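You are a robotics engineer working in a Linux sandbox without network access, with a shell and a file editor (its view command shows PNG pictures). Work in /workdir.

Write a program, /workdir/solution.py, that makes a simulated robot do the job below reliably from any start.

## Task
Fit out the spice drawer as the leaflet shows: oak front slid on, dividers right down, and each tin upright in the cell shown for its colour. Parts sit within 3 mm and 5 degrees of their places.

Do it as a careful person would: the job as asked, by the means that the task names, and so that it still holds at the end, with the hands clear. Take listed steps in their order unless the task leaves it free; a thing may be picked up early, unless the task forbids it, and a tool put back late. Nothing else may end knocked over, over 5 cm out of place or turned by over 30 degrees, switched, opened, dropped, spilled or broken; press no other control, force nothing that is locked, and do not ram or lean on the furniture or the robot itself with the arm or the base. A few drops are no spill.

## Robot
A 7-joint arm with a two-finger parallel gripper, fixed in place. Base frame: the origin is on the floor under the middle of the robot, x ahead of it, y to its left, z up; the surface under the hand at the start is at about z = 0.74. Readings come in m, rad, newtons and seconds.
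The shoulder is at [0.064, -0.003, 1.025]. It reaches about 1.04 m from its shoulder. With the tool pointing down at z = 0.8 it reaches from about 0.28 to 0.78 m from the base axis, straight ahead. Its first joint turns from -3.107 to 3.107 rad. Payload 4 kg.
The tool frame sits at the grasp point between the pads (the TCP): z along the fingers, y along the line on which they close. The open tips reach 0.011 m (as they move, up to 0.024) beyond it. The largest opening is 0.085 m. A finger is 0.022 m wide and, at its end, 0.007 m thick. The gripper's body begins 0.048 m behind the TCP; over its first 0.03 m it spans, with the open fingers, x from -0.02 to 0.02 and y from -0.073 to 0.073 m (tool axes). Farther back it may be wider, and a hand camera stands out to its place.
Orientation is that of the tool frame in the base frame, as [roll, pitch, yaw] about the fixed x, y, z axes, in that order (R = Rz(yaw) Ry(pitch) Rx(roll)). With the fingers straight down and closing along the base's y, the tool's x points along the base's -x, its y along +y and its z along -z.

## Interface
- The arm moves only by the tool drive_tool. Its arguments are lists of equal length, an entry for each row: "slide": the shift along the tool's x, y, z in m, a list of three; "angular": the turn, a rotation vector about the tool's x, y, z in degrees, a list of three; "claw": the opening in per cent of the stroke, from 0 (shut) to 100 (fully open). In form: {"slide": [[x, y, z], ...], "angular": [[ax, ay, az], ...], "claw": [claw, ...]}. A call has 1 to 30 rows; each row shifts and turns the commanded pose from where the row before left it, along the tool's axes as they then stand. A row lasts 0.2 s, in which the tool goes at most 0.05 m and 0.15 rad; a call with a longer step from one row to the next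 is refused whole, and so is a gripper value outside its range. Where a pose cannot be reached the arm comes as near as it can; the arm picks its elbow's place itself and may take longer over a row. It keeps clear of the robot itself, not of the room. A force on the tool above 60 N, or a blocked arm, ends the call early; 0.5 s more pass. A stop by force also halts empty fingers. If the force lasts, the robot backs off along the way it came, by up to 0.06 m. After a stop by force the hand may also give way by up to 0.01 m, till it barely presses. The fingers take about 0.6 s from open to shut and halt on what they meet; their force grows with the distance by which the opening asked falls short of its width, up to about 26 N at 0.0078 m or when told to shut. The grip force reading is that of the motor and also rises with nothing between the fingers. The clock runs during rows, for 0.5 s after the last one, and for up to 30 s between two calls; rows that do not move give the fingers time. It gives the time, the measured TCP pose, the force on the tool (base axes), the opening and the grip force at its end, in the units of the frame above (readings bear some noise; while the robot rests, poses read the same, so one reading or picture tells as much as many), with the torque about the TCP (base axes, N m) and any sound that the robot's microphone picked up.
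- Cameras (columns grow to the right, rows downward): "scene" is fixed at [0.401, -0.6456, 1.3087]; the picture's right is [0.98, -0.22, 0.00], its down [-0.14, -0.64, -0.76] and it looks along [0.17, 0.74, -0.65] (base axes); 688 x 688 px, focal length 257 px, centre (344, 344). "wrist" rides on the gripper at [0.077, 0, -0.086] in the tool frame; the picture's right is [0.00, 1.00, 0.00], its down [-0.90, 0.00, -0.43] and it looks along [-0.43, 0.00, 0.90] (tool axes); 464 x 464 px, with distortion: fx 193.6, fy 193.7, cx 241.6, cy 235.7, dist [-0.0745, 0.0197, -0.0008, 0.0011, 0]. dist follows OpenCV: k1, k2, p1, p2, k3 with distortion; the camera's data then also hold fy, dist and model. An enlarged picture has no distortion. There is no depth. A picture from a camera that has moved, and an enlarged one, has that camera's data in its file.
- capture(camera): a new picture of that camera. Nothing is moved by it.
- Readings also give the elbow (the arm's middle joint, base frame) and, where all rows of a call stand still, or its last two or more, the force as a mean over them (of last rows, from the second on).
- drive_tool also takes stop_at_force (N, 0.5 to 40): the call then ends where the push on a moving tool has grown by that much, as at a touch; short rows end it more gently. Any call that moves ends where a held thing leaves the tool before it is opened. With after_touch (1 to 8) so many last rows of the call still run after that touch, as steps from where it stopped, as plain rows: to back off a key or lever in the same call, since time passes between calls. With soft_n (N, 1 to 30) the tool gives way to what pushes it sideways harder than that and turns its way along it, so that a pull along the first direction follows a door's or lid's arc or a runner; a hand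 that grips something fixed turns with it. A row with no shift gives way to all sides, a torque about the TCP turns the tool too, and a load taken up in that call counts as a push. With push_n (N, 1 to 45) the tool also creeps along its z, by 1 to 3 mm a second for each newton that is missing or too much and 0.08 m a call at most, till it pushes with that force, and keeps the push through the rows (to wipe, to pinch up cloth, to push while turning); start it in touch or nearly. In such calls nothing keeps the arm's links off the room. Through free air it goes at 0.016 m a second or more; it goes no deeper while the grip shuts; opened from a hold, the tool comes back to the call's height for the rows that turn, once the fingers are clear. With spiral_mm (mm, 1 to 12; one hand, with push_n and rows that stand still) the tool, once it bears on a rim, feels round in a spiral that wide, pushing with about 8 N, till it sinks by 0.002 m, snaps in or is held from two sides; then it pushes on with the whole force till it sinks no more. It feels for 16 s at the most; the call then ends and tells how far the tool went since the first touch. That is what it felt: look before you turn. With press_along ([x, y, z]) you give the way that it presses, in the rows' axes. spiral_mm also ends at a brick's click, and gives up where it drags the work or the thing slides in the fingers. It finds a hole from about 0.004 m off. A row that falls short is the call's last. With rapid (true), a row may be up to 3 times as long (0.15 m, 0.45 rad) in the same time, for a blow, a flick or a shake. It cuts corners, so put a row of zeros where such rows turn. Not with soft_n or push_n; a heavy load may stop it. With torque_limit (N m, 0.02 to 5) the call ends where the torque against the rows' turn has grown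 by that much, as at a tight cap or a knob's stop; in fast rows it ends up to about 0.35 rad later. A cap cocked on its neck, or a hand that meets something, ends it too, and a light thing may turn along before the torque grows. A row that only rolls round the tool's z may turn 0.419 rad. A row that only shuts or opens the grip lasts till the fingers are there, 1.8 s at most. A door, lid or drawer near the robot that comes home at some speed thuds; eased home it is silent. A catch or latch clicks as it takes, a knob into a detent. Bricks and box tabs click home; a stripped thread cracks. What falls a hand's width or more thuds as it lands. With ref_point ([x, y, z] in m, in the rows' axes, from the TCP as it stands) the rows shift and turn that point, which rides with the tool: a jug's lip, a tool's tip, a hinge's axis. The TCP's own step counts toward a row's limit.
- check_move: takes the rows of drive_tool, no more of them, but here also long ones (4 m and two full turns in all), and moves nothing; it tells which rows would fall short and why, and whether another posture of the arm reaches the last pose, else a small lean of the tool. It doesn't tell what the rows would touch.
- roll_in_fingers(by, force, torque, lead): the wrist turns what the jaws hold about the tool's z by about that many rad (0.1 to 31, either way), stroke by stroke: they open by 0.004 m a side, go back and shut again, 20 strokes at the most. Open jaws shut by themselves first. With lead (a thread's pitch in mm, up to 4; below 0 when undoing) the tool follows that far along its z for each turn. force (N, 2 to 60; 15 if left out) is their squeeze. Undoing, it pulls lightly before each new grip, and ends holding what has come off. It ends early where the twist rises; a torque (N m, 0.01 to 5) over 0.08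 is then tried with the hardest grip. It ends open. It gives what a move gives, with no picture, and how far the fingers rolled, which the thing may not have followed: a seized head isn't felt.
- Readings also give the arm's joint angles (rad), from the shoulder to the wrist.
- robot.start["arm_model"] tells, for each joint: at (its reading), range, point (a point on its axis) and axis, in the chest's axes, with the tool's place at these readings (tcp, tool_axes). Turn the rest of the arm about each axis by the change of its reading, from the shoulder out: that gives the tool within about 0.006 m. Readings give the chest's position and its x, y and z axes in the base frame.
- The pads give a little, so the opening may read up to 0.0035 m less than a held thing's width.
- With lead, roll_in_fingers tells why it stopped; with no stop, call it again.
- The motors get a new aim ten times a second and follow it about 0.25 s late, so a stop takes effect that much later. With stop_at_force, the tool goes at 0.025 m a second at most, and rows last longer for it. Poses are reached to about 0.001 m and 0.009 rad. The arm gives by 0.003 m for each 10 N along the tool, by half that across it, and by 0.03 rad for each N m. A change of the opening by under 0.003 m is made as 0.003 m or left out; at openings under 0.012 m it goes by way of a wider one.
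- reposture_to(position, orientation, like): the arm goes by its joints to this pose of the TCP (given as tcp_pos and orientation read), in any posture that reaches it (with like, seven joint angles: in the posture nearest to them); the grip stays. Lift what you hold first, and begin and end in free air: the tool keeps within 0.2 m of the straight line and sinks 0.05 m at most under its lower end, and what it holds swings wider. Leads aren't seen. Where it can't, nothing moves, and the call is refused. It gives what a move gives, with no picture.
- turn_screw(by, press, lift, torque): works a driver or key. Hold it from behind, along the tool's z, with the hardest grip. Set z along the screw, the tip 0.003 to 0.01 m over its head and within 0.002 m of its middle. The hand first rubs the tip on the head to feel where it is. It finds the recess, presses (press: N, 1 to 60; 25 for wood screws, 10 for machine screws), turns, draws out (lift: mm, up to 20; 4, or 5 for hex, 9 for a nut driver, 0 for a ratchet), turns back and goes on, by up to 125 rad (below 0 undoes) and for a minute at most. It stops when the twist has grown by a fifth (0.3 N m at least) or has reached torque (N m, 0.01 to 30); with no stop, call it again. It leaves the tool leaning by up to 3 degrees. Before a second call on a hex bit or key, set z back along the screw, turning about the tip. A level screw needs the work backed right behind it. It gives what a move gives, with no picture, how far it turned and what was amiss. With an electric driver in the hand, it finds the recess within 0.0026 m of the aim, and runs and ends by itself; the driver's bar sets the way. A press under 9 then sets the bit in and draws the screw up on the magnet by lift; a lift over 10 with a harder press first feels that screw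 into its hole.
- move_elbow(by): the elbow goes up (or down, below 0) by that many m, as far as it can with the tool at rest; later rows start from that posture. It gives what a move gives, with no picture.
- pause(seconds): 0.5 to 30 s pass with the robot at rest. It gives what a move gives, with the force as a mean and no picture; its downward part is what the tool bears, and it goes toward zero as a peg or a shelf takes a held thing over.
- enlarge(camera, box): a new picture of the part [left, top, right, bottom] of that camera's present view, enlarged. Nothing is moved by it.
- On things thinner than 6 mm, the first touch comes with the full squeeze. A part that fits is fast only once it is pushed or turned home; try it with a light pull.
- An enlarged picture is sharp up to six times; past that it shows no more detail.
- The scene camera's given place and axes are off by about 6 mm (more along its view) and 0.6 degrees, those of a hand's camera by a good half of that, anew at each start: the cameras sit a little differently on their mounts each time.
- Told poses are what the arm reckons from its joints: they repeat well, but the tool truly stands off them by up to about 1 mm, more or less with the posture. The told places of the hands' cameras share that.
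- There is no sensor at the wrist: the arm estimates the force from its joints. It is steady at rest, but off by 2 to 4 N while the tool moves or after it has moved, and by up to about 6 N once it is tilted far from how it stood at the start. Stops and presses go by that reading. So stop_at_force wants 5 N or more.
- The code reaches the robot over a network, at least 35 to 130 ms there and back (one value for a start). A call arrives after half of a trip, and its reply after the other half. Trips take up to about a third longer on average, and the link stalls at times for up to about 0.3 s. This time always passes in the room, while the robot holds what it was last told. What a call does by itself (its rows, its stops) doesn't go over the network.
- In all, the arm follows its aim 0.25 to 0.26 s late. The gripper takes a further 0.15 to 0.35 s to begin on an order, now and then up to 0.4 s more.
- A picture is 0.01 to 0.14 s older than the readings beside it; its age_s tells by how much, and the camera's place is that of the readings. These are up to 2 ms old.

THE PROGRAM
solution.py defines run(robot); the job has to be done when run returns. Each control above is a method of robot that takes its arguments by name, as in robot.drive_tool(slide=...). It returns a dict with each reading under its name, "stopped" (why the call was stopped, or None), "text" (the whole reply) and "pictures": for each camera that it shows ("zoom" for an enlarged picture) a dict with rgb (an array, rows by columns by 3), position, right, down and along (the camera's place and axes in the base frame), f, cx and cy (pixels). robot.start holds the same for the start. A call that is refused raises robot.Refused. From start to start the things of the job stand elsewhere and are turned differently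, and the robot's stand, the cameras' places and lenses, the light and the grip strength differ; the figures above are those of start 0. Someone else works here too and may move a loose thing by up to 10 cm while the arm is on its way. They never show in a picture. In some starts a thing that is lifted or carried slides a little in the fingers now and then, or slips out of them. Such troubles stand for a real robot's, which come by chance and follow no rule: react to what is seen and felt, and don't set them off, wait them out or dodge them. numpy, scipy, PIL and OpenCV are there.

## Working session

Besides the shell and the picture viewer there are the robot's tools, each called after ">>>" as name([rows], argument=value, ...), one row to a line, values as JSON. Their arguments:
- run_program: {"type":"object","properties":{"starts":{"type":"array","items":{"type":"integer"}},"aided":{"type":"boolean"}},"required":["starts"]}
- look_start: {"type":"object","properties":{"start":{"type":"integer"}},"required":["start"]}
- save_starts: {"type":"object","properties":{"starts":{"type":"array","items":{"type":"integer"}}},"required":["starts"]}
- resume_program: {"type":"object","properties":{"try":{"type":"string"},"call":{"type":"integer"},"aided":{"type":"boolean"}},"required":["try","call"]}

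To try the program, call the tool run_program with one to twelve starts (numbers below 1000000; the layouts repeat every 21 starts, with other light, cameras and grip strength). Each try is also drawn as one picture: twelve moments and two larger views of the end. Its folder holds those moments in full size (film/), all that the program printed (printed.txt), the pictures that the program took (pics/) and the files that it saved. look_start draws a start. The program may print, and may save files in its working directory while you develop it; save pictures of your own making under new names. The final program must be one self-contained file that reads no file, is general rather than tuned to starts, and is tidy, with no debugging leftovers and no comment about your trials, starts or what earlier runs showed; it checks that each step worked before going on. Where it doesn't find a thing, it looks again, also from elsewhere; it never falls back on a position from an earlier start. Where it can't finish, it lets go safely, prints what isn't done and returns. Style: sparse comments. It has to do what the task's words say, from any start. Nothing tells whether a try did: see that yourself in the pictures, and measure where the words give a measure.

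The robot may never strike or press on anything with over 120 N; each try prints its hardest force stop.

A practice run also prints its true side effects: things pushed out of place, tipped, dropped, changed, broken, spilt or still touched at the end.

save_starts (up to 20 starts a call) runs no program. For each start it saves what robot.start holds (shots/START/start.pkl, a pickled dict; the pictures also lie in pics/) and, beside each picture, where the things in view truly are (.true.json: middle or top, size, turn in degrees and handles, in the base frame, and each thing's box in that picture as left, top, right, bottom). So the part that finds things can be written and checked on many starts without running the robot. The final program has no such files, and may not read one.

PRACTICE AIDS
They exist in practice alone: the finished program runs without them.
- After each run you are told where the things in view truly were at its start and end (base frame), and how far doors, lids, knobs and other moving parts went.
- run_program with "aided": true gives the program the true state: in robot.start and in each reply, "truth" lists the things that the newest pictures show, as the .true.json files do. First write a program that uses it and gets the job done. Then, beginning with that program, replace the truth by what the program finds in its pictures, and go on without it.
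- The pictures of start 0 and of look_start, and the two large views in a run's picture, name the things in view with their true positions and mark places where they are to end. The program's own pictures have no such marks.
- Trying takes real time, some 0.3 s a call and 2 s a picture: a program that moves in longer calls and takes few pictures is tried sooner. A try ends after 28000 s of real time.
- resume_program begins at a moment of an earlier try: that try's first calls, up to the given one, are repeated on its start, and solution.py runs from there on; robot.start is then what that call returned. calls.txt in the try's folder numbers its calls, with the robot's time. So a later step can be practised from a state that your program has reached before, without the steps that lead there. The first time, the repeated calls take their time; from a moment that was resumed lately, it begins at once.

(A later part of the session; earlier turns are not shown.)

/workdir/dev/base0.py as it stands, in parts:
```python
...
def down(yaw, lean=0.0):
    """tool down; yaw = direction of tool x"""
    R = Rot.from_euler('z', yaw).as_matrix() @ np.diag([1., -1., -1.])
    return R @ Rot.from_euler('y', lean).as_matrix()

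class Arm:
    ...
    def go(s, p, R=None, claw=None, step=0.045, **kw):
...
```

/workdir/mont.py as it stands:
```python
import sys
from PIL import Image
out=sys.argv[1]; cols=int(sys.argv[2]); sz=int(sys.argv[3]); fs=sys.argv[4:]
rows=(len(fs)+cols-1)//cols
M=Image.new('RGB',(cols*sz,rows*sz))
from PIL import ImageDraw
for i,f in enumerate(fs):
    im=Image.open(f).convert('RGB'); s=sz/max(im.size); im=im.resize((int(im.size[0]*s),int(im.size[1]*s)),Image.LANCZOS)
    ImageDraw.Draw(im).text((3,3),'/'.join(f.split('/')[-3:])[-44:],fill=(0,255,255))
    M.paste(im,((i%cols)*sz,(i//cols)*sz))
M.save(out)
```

View /workdir/m.png

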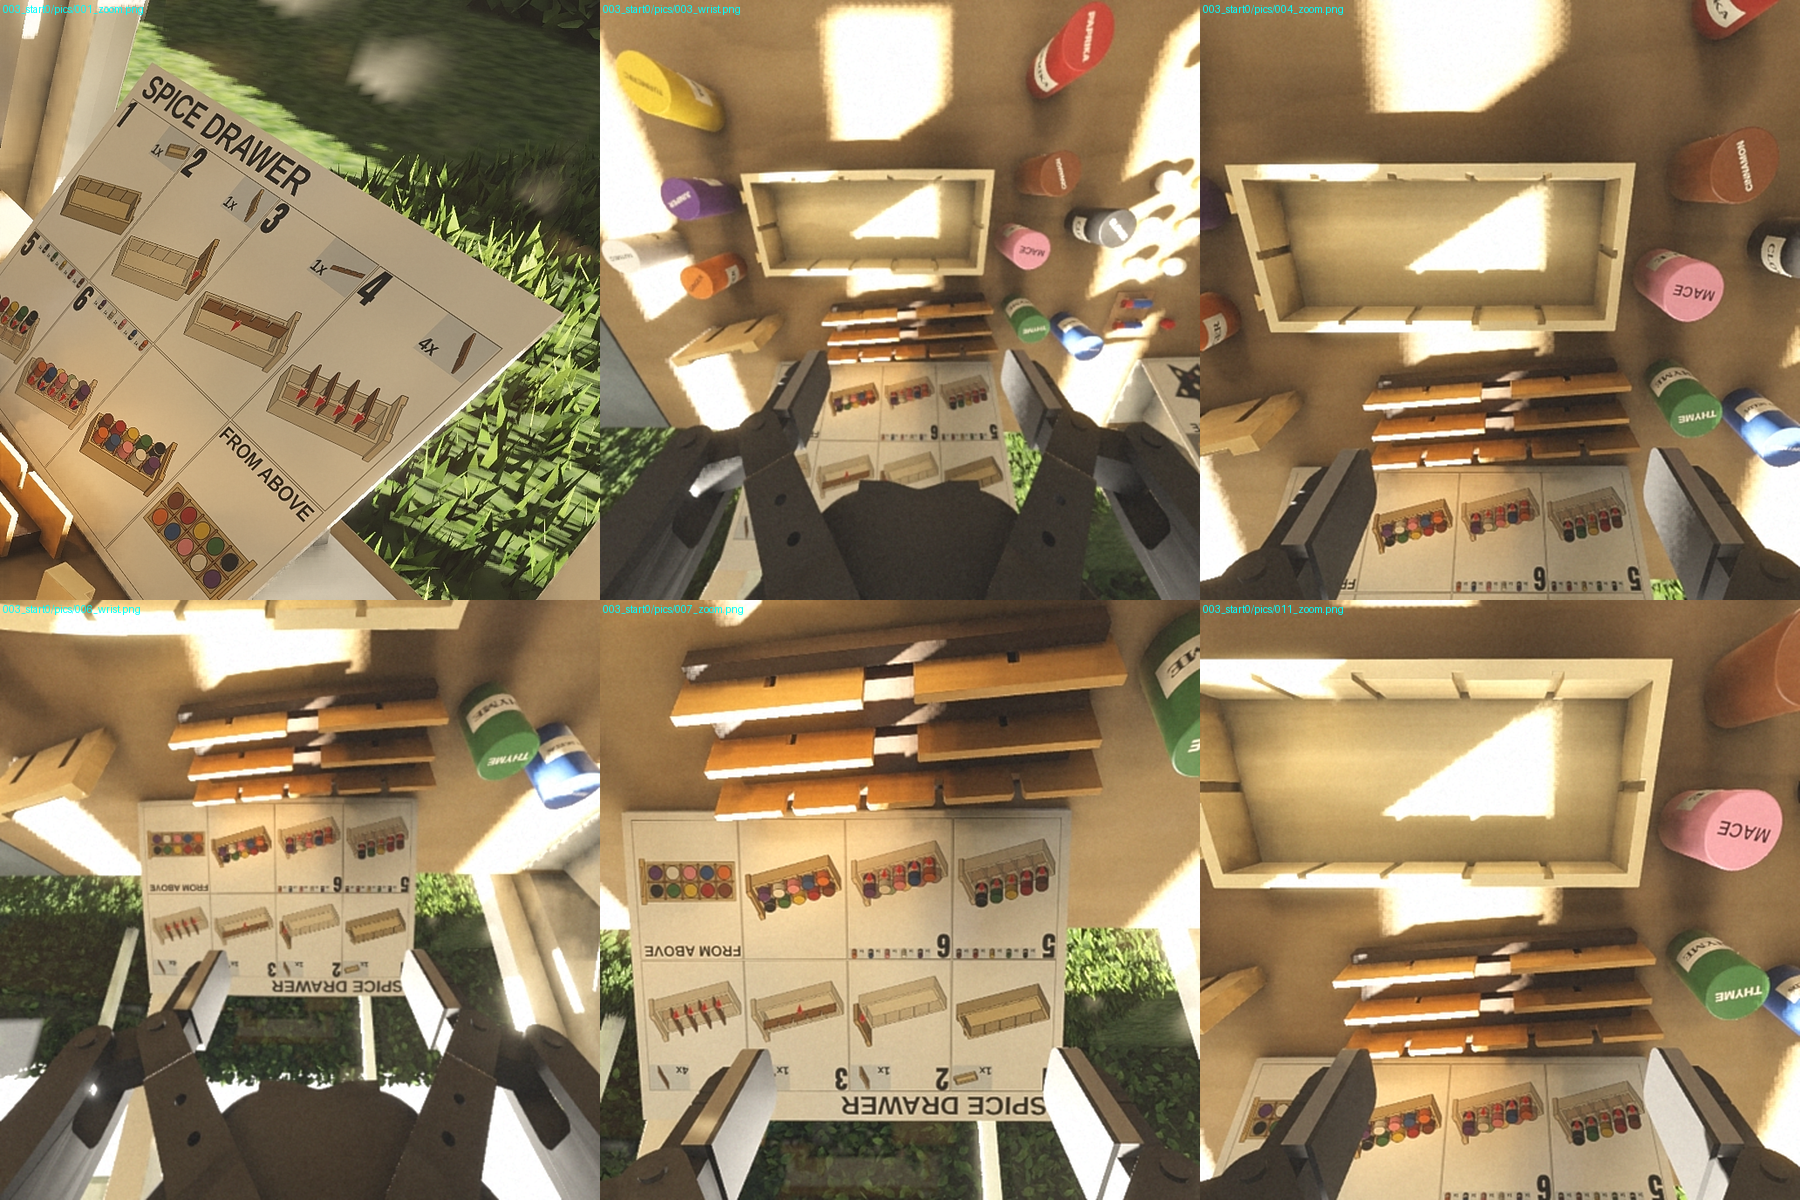

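```bash
cd /workdir; cat >> dev/base0.py <<'E'

CAM_T = np.array([0.077, 0, -0.086])
CAM_R = np.array([[0, 1, 0], [-0.9021, 0, -0.4314], [-0.4314, 0, 0.9021]]).T   # cam axes in tool
def zoom_at(a, pt, half):
    """enlarge the wrist picture round a world point; half = half side in px"""
    c = a.p + a.R @ CAM_T
    q = (a.R @ CAM_R).T @ (np.array(pt) - c)
    x, y = q[:2] / q[2]; r2 = x*x + y*y; k = 1 - 0.0745 * r2 + 0.0197 * r2 * r2
    u, v = 241.6 + 193.6 * x * k, 235.7 + 193.6 * y * k
    u = np.clip(u, half, 464 - half); v = np.clip(v, half, 464 - half)
    return a.r.enlarge(camera='wrist', box=[int(u - half), int(v - half), int(u + half), int(v + half)])
E
cat dev/base0.py > solution.py; cat >> solution.py <<'E'

def run(robot):
    a = Arm(robot)
    o = a.go([0.68, 0.0, 1.04], down(np.pi, -0.6))
    o = robot.enlarge(camera='wrist', box=[60, 100, 400, 380])
    zoom_at(a,[0.86,-0.14,0.79],45)
    zoom_at(a,[0.86,0.0,0.79],70)
    zoom_at(a,[0.86,0.12,0.79],45)
E
```

```text
(no output)
```

>>> run_program(starts=[0,1,2,3,4,21])

```text
start 0: the program ran to its end; ended at 3 s after 5 calls; force stops 0; side effects: none; picture: runs/004_start0/film.png
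truly, at the start (base frame, m): oak drawer front middle [0.751, -0.314, 0.786], turned 14.0 degrees; long divider middle [0.785, -0.006, 0.767], turned -85.0 degrees; short divider middle [0.715, -0.088, 0.767], turned -85.0 degrees; short divider middle [0.703, 0.063, 0.767], turned -85.0 degrees; short divider middle [0.753, -0.085, 0.767], turned -85.0 degrees; short divider middle [0.741, 0.066, 0.767], turned -85.0 degrees; cinnamon tin middle [0.505, 0.166, 0.782], turned -154.0 degrees; paprika tin middle [0.388, 0.165, 0.782], turned 8.0 degrees; turmeric tin middle [0.42, -0.275, 0.782], turned -114.0 degrees; thyme tin middle [0.71, 0.175, 0.782], turned -78.0 degrees; cloves tin middle [0.566, 0.255, 0.782], turned 50.0 degrees; ginger tin middle [0.635, -0.302, 0.782], turned 130.0 degrees; poppy seeds tin middle [0.746, 0.271, 0.782], turned -94.0 degrees; mace tin middle [0.594, 0.148, 0.782], turned -100.0 degrees; nutmeg tin middle [0.597, -0.395, 0.782], turned -82.0 degrees; juniper tin middle [0.528, -0.283, 0.782], turned -68.0 degrees
truly, at the end (base frame, m): oak drawer front middle [0.751, -0.314, 0.786], turned 14.0 degrees; long divider middle [0.785, -0.006, 0.767], turned -85.0 degrees; short divider middle [0.715, -0.088, 0.767], turned -85.0 degrees; short divider middle [0.703, 0.063, 0.767], turned -85.0 degrees; short divider middle [0.753, -0.085, 0.767], turned -85.0 degrees; short divider middle [0.741, 0.066, 0.767], turned -85.0 degrees; cinnamon tin middle [0.505, 0.166, 0.782], turned -154.0 degrees; paprika tin middle [0.388, 0.165, 0.782], turned 8.0 degrees; turmeric tin middle [0.42, -0.275, 0.782], turned -114.0 degrees; thyme tin middle [0.71, 0.175, 0.782], turned -78.0 degrees; cloves tin middle [0.566, 0.255,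 0.782], turned 50.0 degrees; ginger tin middle [0.635, -0.302, 0.782], turned 130.0 degrees; poppy seeds tin middle [0.746, 0.271, 0.782], turned -94.0 degrees; mace tin middle [0.594, 0.148, 0.782], turned -100.0 degrees; nutmeg tin middle [0.597, -0.395, 0.782], turned -82.0 degrees; juniper tin middle [0.528, -0.283, 0.782], turned -68.0 degrees
go [0.68 0.   1.04] err [-0.2 -1.6  0.7] rot [-0.2   0.17  0.17] None 2.8 [-0.101, 0.384, -0.131, 1.58, 0.087, 0.585, 3.077] []

start 1: the program ran to its end; ended at 4 s after 5 calls; force stops 0; side effects: none; picture: runs/004_start1/film.png
truly, at the start (base frame, m): oak drawer front middle [0.721, -0.293, 0.786], turned -35.0 degrees; long divider middle [0.786, 0.022, 0.767], turned -95.0 degrees; short divider middle [0.703, -0.046, 0.767], turned -95.0 degrees; short divider middle [0.718, 0.105, 0.767], turned -95.0 degrees; short divider middle [0.741, -0.05, 0.767], turned -95.0 degrees; short divider middle [0.755, 0.102, 0.767], turned -95.0 degrees; cinnamon tin middle [0.639, 0.317, 0.782], turned -157.0 degrees; paprika tin middle [0.412, 0.111, 0.782], turned 94.0 degrees; turmeric tin middle [0.403, -0.364, 0.782], turned -152.0 degrees; thyme tin middle [0.698, 0.233, 0.782], turned -60.0 degrees; cloves tin middle [0.517, 0.221, 0.782], turned -60.0 degrees; ginger tin middle [0.703, -0.161, 0.782], turned -151.0 degrees; poppy seeds tin middle [0.768, 0.318, 0.782], turned -139.0 degrees; mace tin middle [0.613, 0.213, 0.782], turned -81.0 degrees; nutmeg tin middle [0.551, -0.28, 0.782], turned -40.0 degrees; juniper tin middle [0.44, -0.218, 0.782], turned -62.0 degrees
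truly, at the end (base frame, m): oak drawer front middle [0.721, -0.293, 0.786], turned -35.0 degrees; long divider middle [0.786, 0.022, 0.767], turned -95.0 degrees; short divider middle [0.703, -0.046, 0.767], turned -95.0 degrees; short divider middle [0.718, 0.105, 0.767], turned -95.0 degrees; short divider middle [0.741, -0.05, 0.767], turned -95.0 degrees; short divider middle [0.755, 0.102, 0.767], turned -95.0 degrees; cinnamon tin middle [0.639, 0.317, 0.782], turned -157.0 degrees; paprika tin middle [0.412, 0.111, 0.782], turned 94.0 degrees; turmeric tin middle [0.403, -0.364, 0.782], turned -152.0 degrees; thyme tin middle [0.698, 0.233, 0.782], turned -60.0 degrees; cloves tin middle [0.517, 0.221, 0.782], turned -60.0 degrees; ginger tin middle [0.703, -0.161, 0.782], turned -151.0 degrees; poppy seeds tin middle [0.768, 0.318, 0.782], turned -139.0 degrees; mace tin middle [0.613, 0.213, 0.782], turned -81.0 degrees; nutmeg tin middle [0.551, -0.28, 0.782], turned -40.0 degrees; juniper tin middle [0.44, -0.218, 0.782], turned -62.0 degrees
go [0.68 0.   1.04] err [-0.5  0.7  0.1] rot [-0.14 -0.    0.26] None 3.5 [-0.098, 0.382, -0.136, 1.585, 0.101, 0.579, 3.06] []

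start 2: the program ran to its end; ended at 3 s after 5 calls; force stops 0; side effects: none; picture: runs/004_start2/film.png
truly, at the start (base frame, m): oak drawer front middle [0.775, -0.306, 0.786], turned 9.0 degrees; long divider middle [0.788, -0.021, 0.767], turned -90.0 degrees; short divider middle [0.712, -0.097, 0.767], turned -90.0 degrees; short divider middle [0.712, 0.055, 0.767], turned -90.0 degrees; short divider middle [0.75, -0.097, 0.767], turned -90.0 degrees; short divider middle [0.75, 0.055, 0.767], turned -90.0 degrees; cinnamon tin middle [0.649, 0.264, 0.782], turned 63.0 degrees; paprika tin middle [0.508, 0.16, 0.782], turned -129.0 degrees; turmeric tin middle [0.479, -0.436, 0.782], turned -60.0 degrees; thyme tin middle [0.728, 0.168, 0.782], turned -81.0 degrees; cloves tin middle [0.419, 0.277, 0.782], turned -52.0 degrees; ginger tin middle [0.664, -0.307, 0.782], turned -153.0 degrees; poppy seeds tin middle [0.745, 0.242, 0.782], turned -81.0 degrees; mace tin middle [0.609, 0.178, 0.782], turned -102.0 degrees; nutmeg tin middle [0.539, -0.304, 0.782], turned -74.0 degrees; juniper tin middle [0.45, -0.283, 0.782], turned -80.0 degrees
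truly, at the end (base frame, m): oak drawer front middle [0.775, -0.306, 0.786], turned 9.0 degrees; long divider middle [0.788, -0.021, 0.767], turned -90.0 degrees; short divider middle [0.712, -0.097, 0.767], turned -90.0 degrees; short divider middle [0.712, 0.055, 0.767], turned -90.0 degrees; short divider middle [0.75, -0.097, 0.767], turned -90.0 degrees; short divider middle [0.75, 0.055, 0.767], turned -90.0 degrees; cinnamon tin middle [0.649, 0.264, 0.782], turned 63.0 degrees; paprika tin middle [0.508, 0.16, 0.782], turned -129.0 degrees; turmeric tin middle [0.479, -0.436, 0.782], turned -60.0 degrees; thyme tin middle [0.728, 0.168, 0.782], turned -81.0 degrees; cloves tin middle [0.419, 0.277, 0.782], turned -52.0 degrees; ginger tin middle [0.664, -0.307, 0.782], turned -153.0 degrees; poppy seeds tin middle [0.745, 0.242, 0.782], turned -81.0 degrees; mace tin middle [0.609, 0.178, 0.782], turned -102.0 degrees; nutmeg tin middle [0.539, -0.304, 0.782], turned -74.0 degrees; juniper tin middle [0.45, -0.283, 0.782], turned -80.0 degrees
go [0.68 0.   1.04] err [-0.6 -1.7  0.1] rot [ 0.11 -0.23  0.03] None 2.9 [0.281, 0.384, 0.408, 1.606, -0.323, 0.595, -2.873] []

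start 3: the program ran to its end; ended at 4 s after 5 calls; force stops 0; side effects: none; picture: runs/004_start3/film.png
truly, at the start (base frame, m): oak drawer front middle [0.753, -0.296, 0.786], turned 37.0 degrees; long divider middle [0.766, 0.046, 0.767], turned -94.0 degrees; short divider middle [0.685, -0.025, 0.767], turned -94.0 degrees; short divider middle [0.695, 0.127, 0.767], turned -94.0 degrees; short divider middle [0.723, -0.027, 0.767], turned -94.0 degrees; short divider middle [0.733, 0.125, 0.767], turned -94.0 degrees; cinnamon tin middle [0.608, 0.315, 0.782], turned -124.0 degrees; paprika tin middle [0.538, 0.207, 0.782], turned -90.0 degrees; turmeric tin middle [0.429, -0.255, 0.782], turned -84.0 degrees; thyme tin middle [0.702, 0.233, 0.782], turned -74.0 degrees; cloves tin middle [0.464, 0.339, 0.782], turned -37.0 degrees; ginger tin middle [0.615, -0.239, 0.782], turned -102.0 degrees; poppy seeds tin middle [0.684, 0.316, 0.782], turned -94.0 degrees; mace tin middle [0.624, 0.22, 0.782], turned -92.0 degrees; nutmeg tin middle [0.603, -0.366, 0.782], turned -94.0 degrees; juniper tin middle [0.509, -0.293, 0.782], turned -33.0 degrees
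truly, at the end (base frame, m): oak drawer front middle [0.753, -0.296, 0.786], turned 37.0 degrees; long divider middle [0.766, 0.046, 0.767], turned -94.0 degrees; short divider middle [0.685, -0.025, 0.767], turned -94.0 degrees; short divider middle [0.695, 0.127, 0.767], turned -94.0 degrees; short divider middle [0.723, -0.027, 0.767], turned -94.0 degrees; short divider middle [0.733, 0.125, 0.767], turned -94.0 degrees; cinnamon tin middle [0.608, 0.315, 0.782], turned -124.0 degrees; paprika tin middle [0.538, 0.207, 0.782], turned -90.0 degrees; turmeric tin middle [0.429, -0.255, 0.782], turned -84.0 degrees; thyme tin middle [0.702, 0.233, 0.782], turned -74.0 degrees; cloves tin middle [0.464, 0.339, 0.782], turned -37.0 degrees; ginger tin middle [0.615, -0.239, 0.782], turned -102.0 degrees; poppy seeds tin middle [0.684, 0.316, 0.782], turned -94.0 degrees; mace tin middle [0.624, 0.22, 0.782], turned -92.0 degrees; nutmeg tin middle [0.603, -0.366, 0.782], turned -94.0 degrees; juniper tin middle [0.509, -0.293, 0.782], turned -33.0 degrees
go [0.68 0.   1.04] err [-0.7  0.6 -0.2] rot [ 0.04  0.06 -0.08] None 3.1 [-0.257, 0.405, -0.367, 1.578, 0.295, 0.599, 2.909] []

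start 4: the program ran to its end; ended at 2 s after 5 calls; force stops 0; side effects: none; picture: runs/004_start4/film.png
truly, at the start (base frame, m): oak drawer front middle [0.739, -0.37, 0.786], turned -16.0 degrees; long divider middle [0.768, -0.081, 0.767], turned -91.0 degrees; short divider middle [0.691, -0.156, 0.767], turned -91.0 degrees; short divider middle [0.693, -0.004, 0.767], turned -91.0 degrees; short divider middle [0.729, -0.157, 0.767], turned -91.0 degrees; short divider middle [0.731, -0.005, 0.767], turned -91.0 degrees; cinnamon tin middle [0.687, 0.218, 0.782], turned -113.0 degrees; paprika tin middle [0.571, 0.102, 0.782], turned -134.0 degrees; turmeric tin middle [0.494, -0.435, 0.782], turned 55.0 degrees; thyme tin middle [0.753, 0.119, 0.782], turned -48.0 degrees; cloves tin middle [0.601, 0.215, 0.782], turned -58.0 degrees; ginger tin middle [0.631, -0.339, 0.782], turned -132.0 degrees; poppy seeds tin middle [0.767, 0.205, 0.782], turned -15.0 degrees; mace tin middle [0.667, 0.129, 0.782], turned -70.0 degrees; nutmeg tin middle [0.595, -0.436, 0.782], turned -50.0 degrees; juniper tin middle [0.504, -0.352, 0.782], turned -145.0 degrees
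truly, at the end (base frame, m): oak drawer front middle [0.739, -0.37, 0.786], turned -16.0 degrees; long divider middle [0.768, -0.081, 0.767], turned -91.0 degrees; short divider middle [0.691, -0.156, 0.767], turned -91.0 degrees; short divider middle [0.693, -0.004, 0.767], turned -91.0 degrees; short divider middle [0.729, -0.157, 0.767], turned -91.0 degrees; short divider middle [0.731, -0.005, 0.767], turned -91.0 degrees; cinnamon tin middle [0.687, 0.218, 0.782], turned -113.0 degrees; paprika tin middle [0.571, 0.102, 0.782], turned -134.0 degrees; turmeric tin middle [0.494, -0.435, 0.782], turned 55.0 degrees; thyme tin middle [0.753, 0.119, 0.782], turned -48.0 degrees; cloves tin middle [0.601, 0.215, 0.782], turned -58.0 degrees; ginger tin middle [0.631, -0.339, 0.782], turned -132.0 degrees; poppy seeds tin middle [0.767, 0.205, 0.782], turned -15.0 degrees; mace tin middle [0.667, 0.129, 0.782], turned -70.0 degrees; nutmeg tin middle [0.595, -0.436, 0.782], turned -50.0 degrees; juniper tin middle [0.504, -0.352, 0.782], turned -145.0 degrees
go [0.68 0.   1.04] err [-0.3 -0.6  0.8] rot [-0.31  0.23  0.02] None 1.6 [-0.548, 0.51, -0.838, 1.56, 0.688, 0.702, 2.618] []

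start 21: the program ran to its end; ended at 2 s after 5 calls; force stops 0; side effects: none; picture: runs/004_start21/film.png
truly, at the start (base frame, m): oak drawer front middle [0.751, -0.314, 0.786], turned 14.0 degrees; long divider middle [0.785, -0.006, 0.767], turned -85.0 degrees; short divider middle [0.715, -0.088, 0.767], turned -85.0 degrees; short divider middle [0.703, 0.063, 0.767], turned -85.0 degrees; short divider middle [0.753, -0.085, 0.767], turned -85.0 degrees; short divider middle [0.741, 0.066, 0.767], turned -85.0 degrees; cinnamon tin middle [0.505, 0.166, 0.782], turned -154.0 degrees; paprika tin middle [0.388, 0.165, 0.782], turned 8.0 degrees; turmeric tin middle [0.42, -0.275, 0.782], turned -114.0 degrees; thyme tin middle [0.71, 0.175, 0.782], turned -78.0 degrees; cloves tin middle [0.566, 0.255, 0.782], turned 50.0 degrees; ginger tin middle [0.635, -0.302, 0.782], turned 130.0 degrees; poppy seeds tin middle [0.746, 0.271, 0.782], turned -94.0 degrees; mace tin middle [0.594, 0.148, 0.782], turned -100.0 degrees; nutmeg tin middle [0.597, -0.395, 0.782], turned -82.0 degrees; juniper tin middle [0.528, -0.283, 0.782], turned -68.0 degrees
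truly, at the end (base frame, m): oak drawer front middle [0.751, -0.314, 0.786], turned 14.0 degrees; long divider middle [0.785, -0.006, 0.767], turned -85.0 degrees; short divider middle [0.715, -0.088, 0.767], turned -85.0 degrees; short divider middle [0.703, 0.063, 0.767], turned -85.0 degrees; short divider middle [0.753, -0.085, 0.767], turned -85.0 degrees; short divider middle [0.741, 0.066, 0.767], turned -85.0 degrees; cinnamon tin middle [0.505, 0.166, 0.782], turned -154.0 degrees; paprika tin middle [0.388, 0.165, 0.782], turned 8.0 degrees; turmeric tin middle [0.42, -0.275, 0.782], turned -114.0 degrees; thyme tin middle [0.71, 0.175, 0.782], turned -78.0 degrees; cloves tin middle [0.566, 0.255, 0.782], turned 50.0 degrees; ginger tin middle [0.635, -0.302, 0.782], turned 130.0 degrees; poppy seeds tin middle [0.746, 0.271, 0.782], turned -94.0 degrees; mace tin middle [0.594, 0.148, 0.782], turned -100.0 degrees; nutmeg tin middle [0.597, -0.395, 0.782], turned -82.0 degrees; juniper tin middle [0.528, -0.283, 0.782], turned -68.0 degrees
go [0.68 0.   1.04] err [-0.4  0.1 -0.2] rot [-0.15  0.46  0.17] None 1.8 [-0.742, 0.803, -1.422, 1.552, 1.229, 1.047, 2.292] []
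```

```bash
cd /workdir; python3 mont.py m.png 4 460 $(for s in 0 1 2 3 4 21; do ls runs/004_start$s/pics/*zoom.png | head -2; done)
```

```text
(no output)
```

View /workdir/m.png

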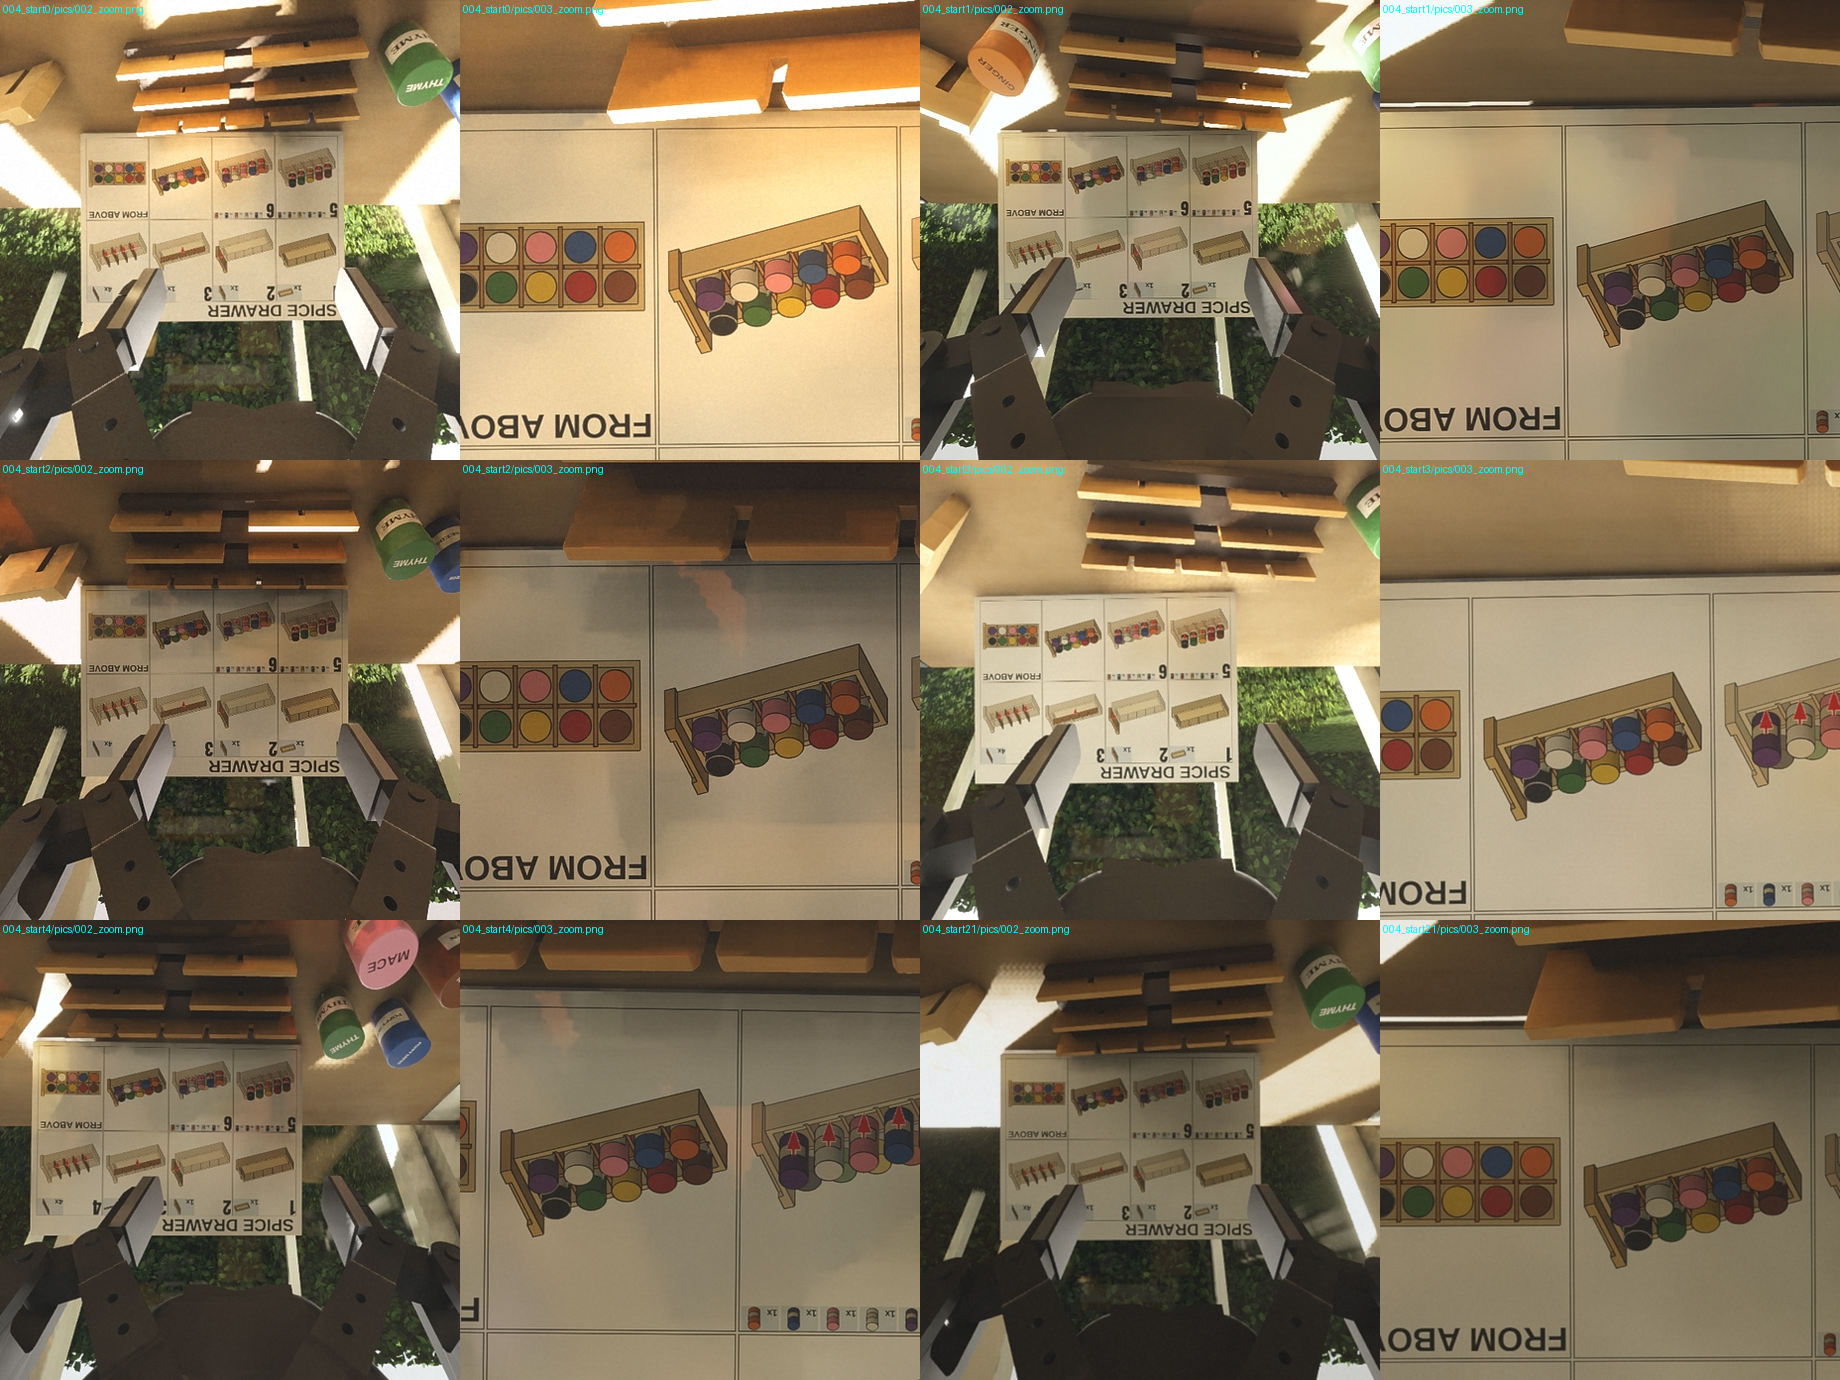

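```bash
cd /workdir; cat >> dev/base0.py <<'E'

def cam_pose(a, campos, target, yaw):
    """tool pose with the camera at campos and the tool's x along yaw, leaning so that the target is well in view"""
    pass
E
cat dev/base0.py > solution.py; cat >> solution.py <<'E'

def run(robot):
    a = Arm(robot)
    a.go([0.62, 0.03, 1.05], down(np.pi, 0))
    a.go([0.64, 0.03, 0.95], down(np.pi, 0))
    robot.capture(camera='wrist')
    zoom_at(a,[0.57,0.03,0.79],170)
    a.go([0.64, -0.11, 0.90], down(np.pi, 0))
    robot.capture(camera='wrist')
    zoom_at(a,[0.565,-0.12,0.79],110)
    a.go([0.58, -0.13, 0.90], down(-np.pi/2, -0.3))
    robot.capture(camera='wrist')
    zoom_at(a,[0.565,-0.12,0.77],110)
    a.go([0.58, -0.20, 0.91], down(-np.pi/2, -0.3))
    robot.capture(camera='wrist')
    zoom_at(a,[0.565,-0.12,0.77],80)
    a.go([0.66, -0.36, 0.92], down(np.radians(217), -0.35))
    robot.capture(camera='wrist')
    zoom_at(a,[0.753,-0.296,0.786],100)
    a.go([0.76, -0.29, 0.92], down(np.radians(217), -0.1))
    robot.capture(camera='wrist')
    zoom_at(a,[0.753,-0.296,0.83],130)
    a.go([0.68, -0.0, 0.92], down(np.pi, -0.2))
    a.go([0.68, -0.0, 0.86], down(np.pi, -0.4))
    robot.capture(camera='wrist')
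    zoom_at(a,[0.69,-0.0,0.77],130)
    a.go([0.78, 0.04, 0.88], down(np.pi, -0.2))
    robot.capture(camera='wrist')
    zoom_at(a,[0.73,0.04,0.77],130)
    a.go([0.66, 0.04, 0.95], down(np.pi, -0.2))
E
```

```text
(no output)
```

>>> run_program(starts=[3])

```text
start 3: the program ran to its end; ended at 20 s after 27 calls; force stops 0; side effects: none; picture: runs/005_start3/film.png
truly, at the start (base frame, m): oak drawer front middle [0.753, -0.296, 0.786], turned 37.0 degrees; long divider middle [0.766, 0.046, 0.767], turned -94.0 degrees; short divider middle [0.685, -0.025, 0.767], turned -94.0 degrees; short divider middle [0.695, 0.127, 0.767], turned -94.0 degrees; short divider middle [0.723, -0.027, 0.767], turned -94.0 degrees; short divider middle [0.733, 0.125, 0.767], turned -94.0 degrees; cinnamon tin middle [0.608, 0.315, 0.782], turned -124.0 degrees; paprika tin middle [0.538, 0.207, 0.782], turned -90.0 degrees; turmeric tin middle [0.429, -0.255, 0.782], turned -84.0 degrees; thyme tin middle [0.702, 0.233, 0.782], turned -74.0 degrees; cloves tin middle [0.464, 0.339, 0.782], turned -37.0 degrees; ginger tin middle [0.615, -0.239, 0.782], turned -102.0 degrees; poppy seeds tin middle [0.684, 0.316, 0.782], turned -94.0 degrees; mace tin middle [0.624, 0.22, 0.782], turned -92.0 degrees; nutmeg tin middle [0.603, -0.366, 0.782], turned -94.0 degrees; juniper tin middle [0.509, -0.293, 0.782], turned -33.0 degrees
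truly, at the end (base frame, m): oak drawer front middle [0.753, -0.296, 0.786], turned 37.0 degrees; long divider middle [0.766, 0.046, 0.767], turned -94.0 degrees; short divider middle [0.685, -0.025, 0.767], turned -94.0 degrees; short divider middle [0.695, 0.127, 0.767], turned -94.0 degrees; short divider middle [0.723, -0.027, 0.767], turned -94.0 degrees; short divider middle [0.733, 0.125, 0.767], turned -94.0 degrees; cinnamon tin middle [0.608, 0.315, 0.782], turned -124.0 degrees; paprika tin middle [0.538, 0.207, 0.782], turned -90.0 degrees; turmeric tin middle [0.429, -0.255, 0.782], turned -84.0 degrees; thyme tin middle [0.702, 0.233, 0.782], turned -74.0 degrees; ginger tin middle [0.615, -0.239, 0.782], turned -102.0 degrees; poppy seeds tin middle [0.684, 0.316, 0.782], turned -94.0 degrees; mace tin middle [0.624, 0.22, 0.782], turned -92.0 degrees; nutmeg tin middle [0.603, -0.366, 0.782], turned -94.0 degrees; juniper tin middle [0.509, -0.293, 0.782], turned -33.0 degrees; slotted divider stand middle [0.728, 0.049, 0.749], turned -94.0 degrees
go [0.62 0.03 1.05] err [-0.5  1.3  0.6] rot [ 0.09 -0.11 -0.03] None 2.5 [-0.087, 0.648, -0.316, 0.958, 0.188, 1.56, 2.972] []
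go [0.64 0.03 0.95] err [-0.3 -1.7 -0.5] rot [-0.02  0.   -0.03] None 4.5 [-0.091, 0.74, -0.286, 1.11, 0.199, 1.318, 2.965] []
go [ 0.64 -0.11  0.9 ] err [-0.4  0.4 -0.1] rot [-0.03  0.23  0.09] None 6.9 [-0.466, 0.869, -0.614, 1.136, 0.48, 1.276, 3.028] []
go [ 0.58 -0.13  0.9 ] err [41.1 14.5 -0.3] rot [ 9.22  9.41 61.7 ] None 9.5 [-0.714, 1.499, -2.039, 1.258, 1.597, 1.948, 3.06] []
go [ 0.58 -0.2   0.91] err [ 41.1  84.5 -10.9] rot [ 9.28  9.31 61.68] None 11.3 [-0.707, 1.517, -2.07, 1.26, 1.625, 1.972, 3.06] []
go [ 0.66 -0.36  0.92] err [-39.5 243.7 -20.8] rot [-0.99 14.89  9.73] None 12.3 [-0.707, 1.517, -2.068, 1.262, 1.625, 1.972, 3.06] []
go [ 0.76 -0.29  0.92] err [-139.5  173.7  -20.8] rot [-2.18  0.6   9.5 ] None 13.3 [-0.707, 1.517, -2.07, 1.262, 1.625, 1.972, 3.06] []
go [ 0.68 -0.    0.92] err [0.8 0.4 0.3] rot [0.25 0.17 0.2 ] None 15.0 [-0.51, 1.347, -1.82, 1.248, 1.574, 1.733, 2.382] []
go [ 0.68 -0.    0.86] err [-0.8  1.1  0.7] rot [-0.4  -0.29 -0.19] None 16.0 [-0.632, 1.464, -1.777, 1.595, 1.787, 1.536, 2.189] []
go [0.78 0.04 0.88] err [ 0.6 -1.5 -0.9] rot [ 0.01  0.06 -0.09] None 17.8 [-0.253, 1.396, -1.726, 0.768, 1.66, 1.63, 2.627] []
go [0.66 0.04 0.95] err [0.2 0.9 0.2] rot [-0.05 -0.17 -0.09] None 19.6 [-0.469, 1.264, -1.791, 1.286, 1.484, 1.728, 2.293] []
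```

```bash
cd /workdir; python3 mont.py m.png 4 464 $(ls runs/005_start3/pics/*zoom.png)
```

```text
(no output)
```

View /workdir/m.png

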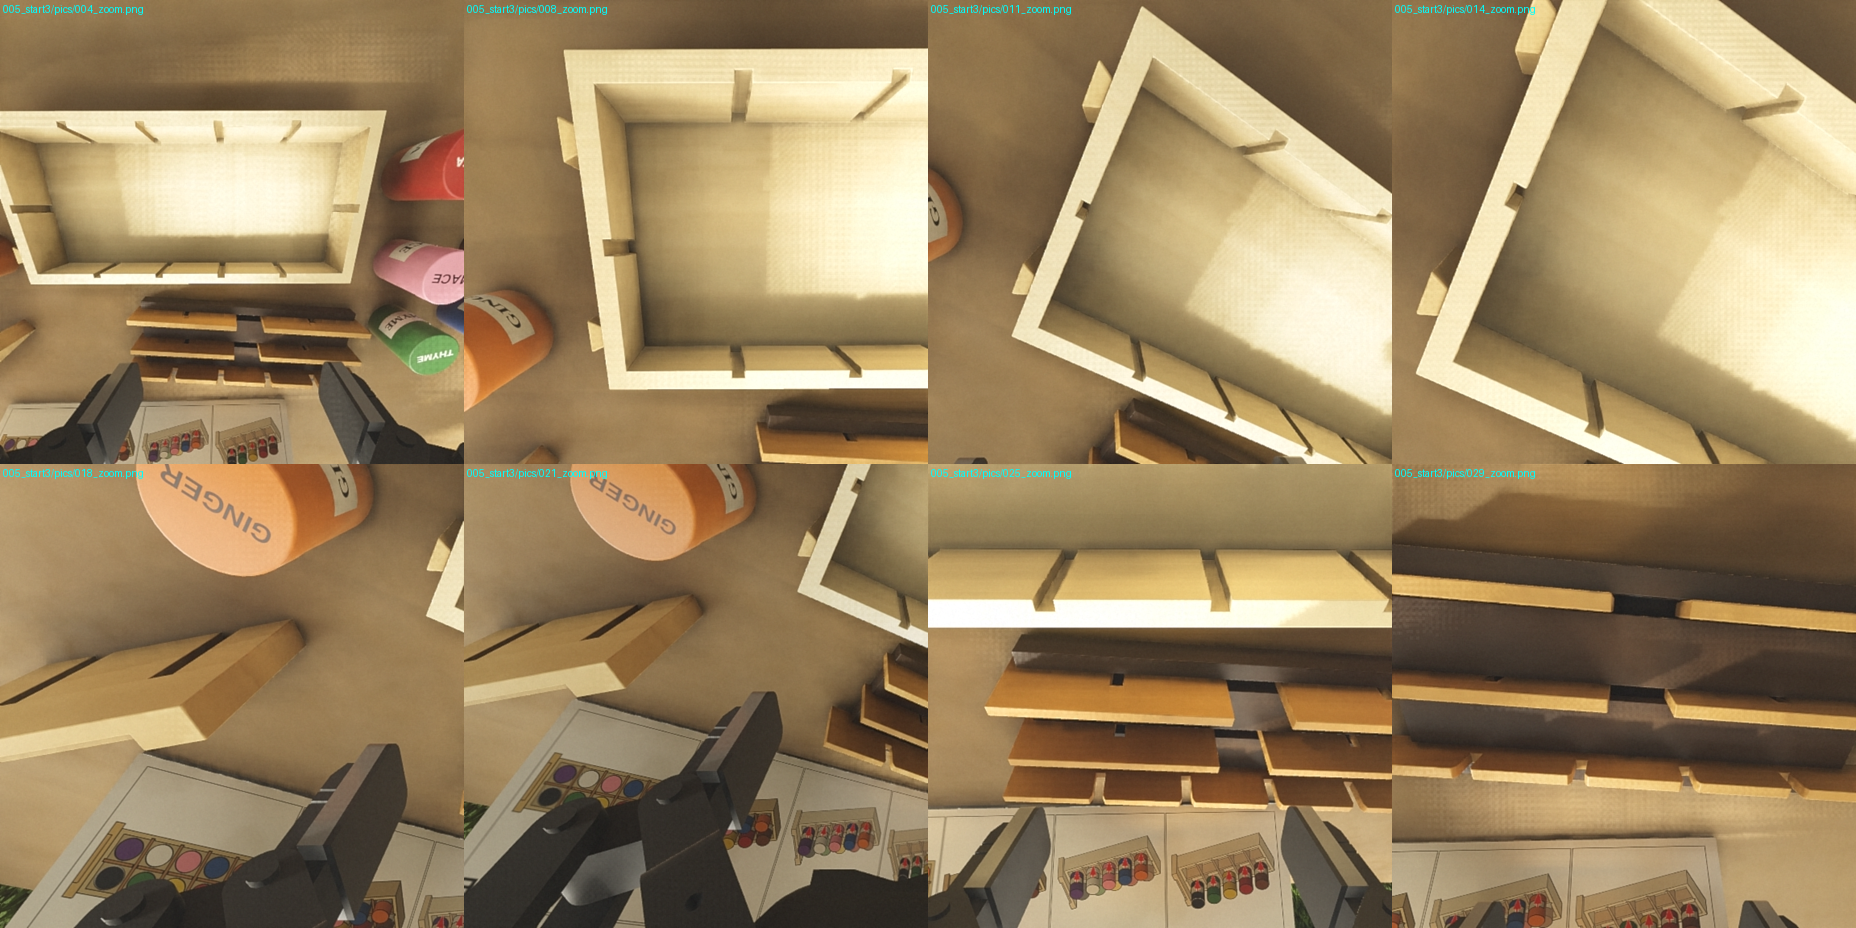

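```bash
cd /workdir; cat > dev/kin0.py <<'E'

from scipy.optimize import least_squares
class Kin:
    def __init__(s, start):
        m = start['arm_model']
        C = np.array(start['chest axes']).T; c = np.array(start['chest position'])
        s.q0 = np.array(m['at']); s.lim = np.array(m['range'])
        s.pt = np.array(m['point']) @ C.T + c; s.ax = np.array(m['axis']) @ C.T
        s.ax /= np.linalg.norm(s.ax, axis=1)[:, None]
        s.p0 = C @ np.array(m['tcp']) + c
        s.R0 = Rot.from_matrix(C @ np.array(m['tool_axes']).T).as_matrix()
    def fk(s, q):
        R = np.eye(3); t = np.zeros(3); P = np.zeros((7, 3)); A = np.zeros((7, 3))
        for i in range(7):
            P[i] = R @ s.pt[i] + t; A[i] = R @ s.ax[i]
            Ri = cv2.Rodrigues(s.ax[i] * (q[i] - s.q0[i]))[0]
            t = t + R @ (s.pt[i] - Ri @ s.pt[i]); R = R @ Ri
        return R @ s.p0 + t, R @ s.R0, P, A
    def ik(s, p, R, q=None):
        if q is None:
            az = np.arctan2(p[1], p[0] - 0.06)
            yaw = np.arctan2(R[1, 0], R[0, 0])
            q = np.array([az, 0.7, 0, 1.1, 0, 1.3, np.clip((yaw - az + np.pi) % (2 * np.pi) - np.pi, -2.9, 2.9)])
        q = np.array(q, float)
        for it in range(60):
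            pc, Rc, P, A = s.fk(q)
            e = np.r_[p - pc, 0.3 * cv2.Rodrigues(R @ Rc.T)[0].ravel(), -q[2] * 0.1]
            if np.abs(e).max() < 1e-5: break
            J = np.vstack([np.cross(A, pc - P).T, 0.3 * A.T, 0.1 * np.eye(7)[2]])
            dq = np.linalg.solve(J.T @ J + 1e-4 * np.eye(7), J.T @ e)
            q = np.clip(q + dq * min(1, 0.3 / np.abs(dq).max()), s.lim[:, 0], s.lim[:, 1])
        return q, np.abs(e[:6]).max()
E
cat dev/base0.py dev/kin0.py > t.py; cat >> t.py <<'E'
d=pickle.load(open('shots/3/start.pkl','rb'))
k=Kin(d)
np.set_printoptions(precision=3,suppress=True)
print(k.fk([-0.091, 0.74, -0.286, 1.11, 0.199, 1.318, 2.965])[:2])
for p,y in [((0.6,0,1.0),0),((0.6,0,1.0),1.57),((0.6,0,1.0),-1.57),((0.78,0,.8),1.57),((0.77,0,.9),1.57),((0.76,0,.9),1.57)]:
    print(p,y,k.ik(np.array(p),down(y)))
E
python3 t.py; python3 - <<'E'
import re,numpy as np
L=open('/workdir/lay.txt').read().split('\n')
import collections
D=collections.defaultdict(list)
for l in L:
    m=re.match(r'\s+(.*?) \[(.*?)\] \[.*?\] (.*)',l)
    if m: D[m[1]].append(list(map(float,m[2].split(',')))[:2]+[float(m[3])])
np.set_printoptions(precision=3,suppress=True,linewidth=200)
for k,v in D.items():
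    v=np.array(v); r=np.hypot(v[:,0]-.06,v[:,1]); print(k,len(v),v.min(0),v.max(0),'r',r.min().round(3),r.max().round(3))
print(np.array(D['oak drawer front']).T)
print(np.array(D['long divider']).T)
E
```

```text
(array([0.639, 0.027, 0.95 ]), array([[-1.   ,  0.003, -0.001],
       [ 0.003,  1.   , -0.001],
       [ 0.001, -0.001, -1.   ]]))
(0.6, 0, 1.0) 0 (array([-0.003,  0.586,  0.   ,  1.196,  0.   ,  1.36 ,  0.002]), np.float64(1.0360847324530909e-07))
(0.6, 0, 1.0) 1.57 (array([-0.003,  0.586,  0.   ,  1.196,  0.   ,  1.36 ,  1.572]), np.float64(1.0326148802697332e-07))
(0.6, 0, 1.0) -1.57 (array([-0.003,  0.586,  0.   ,  1.196,  0.   ,  1.36 , -1.568]), np.float64(1.0367169089864348e-07))
(0.78, 0, 0.8) 1.57 (array([-0.002,  1.31 ,  0.   ,  0.336,  0.   ,  1.495,  1.572]), np.float64(1.5642928686832036e-06))
(0.77, 0, 0.9) 1.57 (array([-0.002,  1.262,  0.   ,  0.128,  0.   ,  1.752,  1.572]), np.float64(9.947938294210835e-06))
(0.76, 0, 0.9) 1.57 (array([-0.002,  1.162,  0.   ,  0.352,  0.   ,  1.627,  1.572]), np.float64(6.255016583673465e-06))
oak drawer front 20 [  0.698  -0.444 -35.   ] [ 0.795 -0.18  37.   ] r 0.7 0.825
long divider 20 [  0.746  -0.177 -96.   ] [  0.793   0.119 -79.   ] r 0.688 0.735
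short divider 80 [  0.668  -0.26  -96.   ] [  0.757   0.199 -79.   ] r 0.609 0.725
cinnamon tin 20 [   0.488    0.058 -157.   ] [ 0.687  0.447 63.   ] r 0.432 0.723
paprika tin 20 [   0.388   -0.026 -134.   ] [ 0.571  0.32  94.   ] r 0.339 0.546
turmeric tin 20 [   0.403   -0.557 -152.   ] [ 0.53  -0.254 55.   ] r 0.449 0.71
thyme tin 20 [  0.674   0.02  -99.   ] [  0.753   0.318 -45.   ] r 0.626 0.731
cloves tin 20 [  0.419   0.017 -93.   ] [ 0.601  0.412 85.   ] r 0.415 0.612
ginger tin 20 [   0.615   -0.459 -176.   ] [  0.703  -0.135 130.   ] r 0.59 0.729
poppy seeds tin 20 [   0.684    0.111 -141.   ] [ 0.794  0.453 99.   ] r 0.663 0.796
mace tin 20 [   0.583   -0.009 -116.   ] [  0.667   0.287 -70.   ] r 0.551 0.623
nutmeg tin 20 [   0.484   -0.577 -106.   ] [  0.695  -0.226 175.   ] r 0.565 0.817
juniper tin 20 [   0.397   -0.472 -145.   ] [  0.606  -0.033 141.   ] r 0.375 0.629
[[  0.751   0.721   0.775   0.753   0.739   0.757   0.795   0.698   0.705   0.729   0.711   0.736   0.704   0.755   0.757   0.747   0.738   0.788   0.764   0.721]
 [ -0.314  -0.293  -0.306  -0.296  -0.37   -0.377  -0.246  -0.365  -0.363  -0.35   -0.399  -0.18   -0.428  -0.444  -0.281  -0.422  -0.427  -0.27   -0.351  -0.31 ]
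 [ 14.    -35.      9.     37.    -16.     -4.     -3.     13.    -11.    -20.     -7.    -29.     -3.    -16.     -3.     -8.     29.     13.    -11.     -9.   ]]
[[  0.785   0.786   0.788   0.766   0.768   0.774   0.764   0.793   0.751   0.75    0.746   0.755   0.779   0.756   0.768   0.754   0.769   0.748   0.787   0.763]
 [ -0.006   0.022  -0.021   0.046  -0.081  -0.068   0.026  -0.048  -0.069  -0.034  -0.053   0.119  -0.141  -0.095  -0.033  -0.177  -0.154   0.018  -0.088   0.028]
 [-85.    -95.    -90.    -94.    -91.    -79.    -79.    -91.    -91.    -91.    -89.    -93.    -83.    -87.    -85.    -84.    -83.    -87.    -96.    -94.   ]]
```

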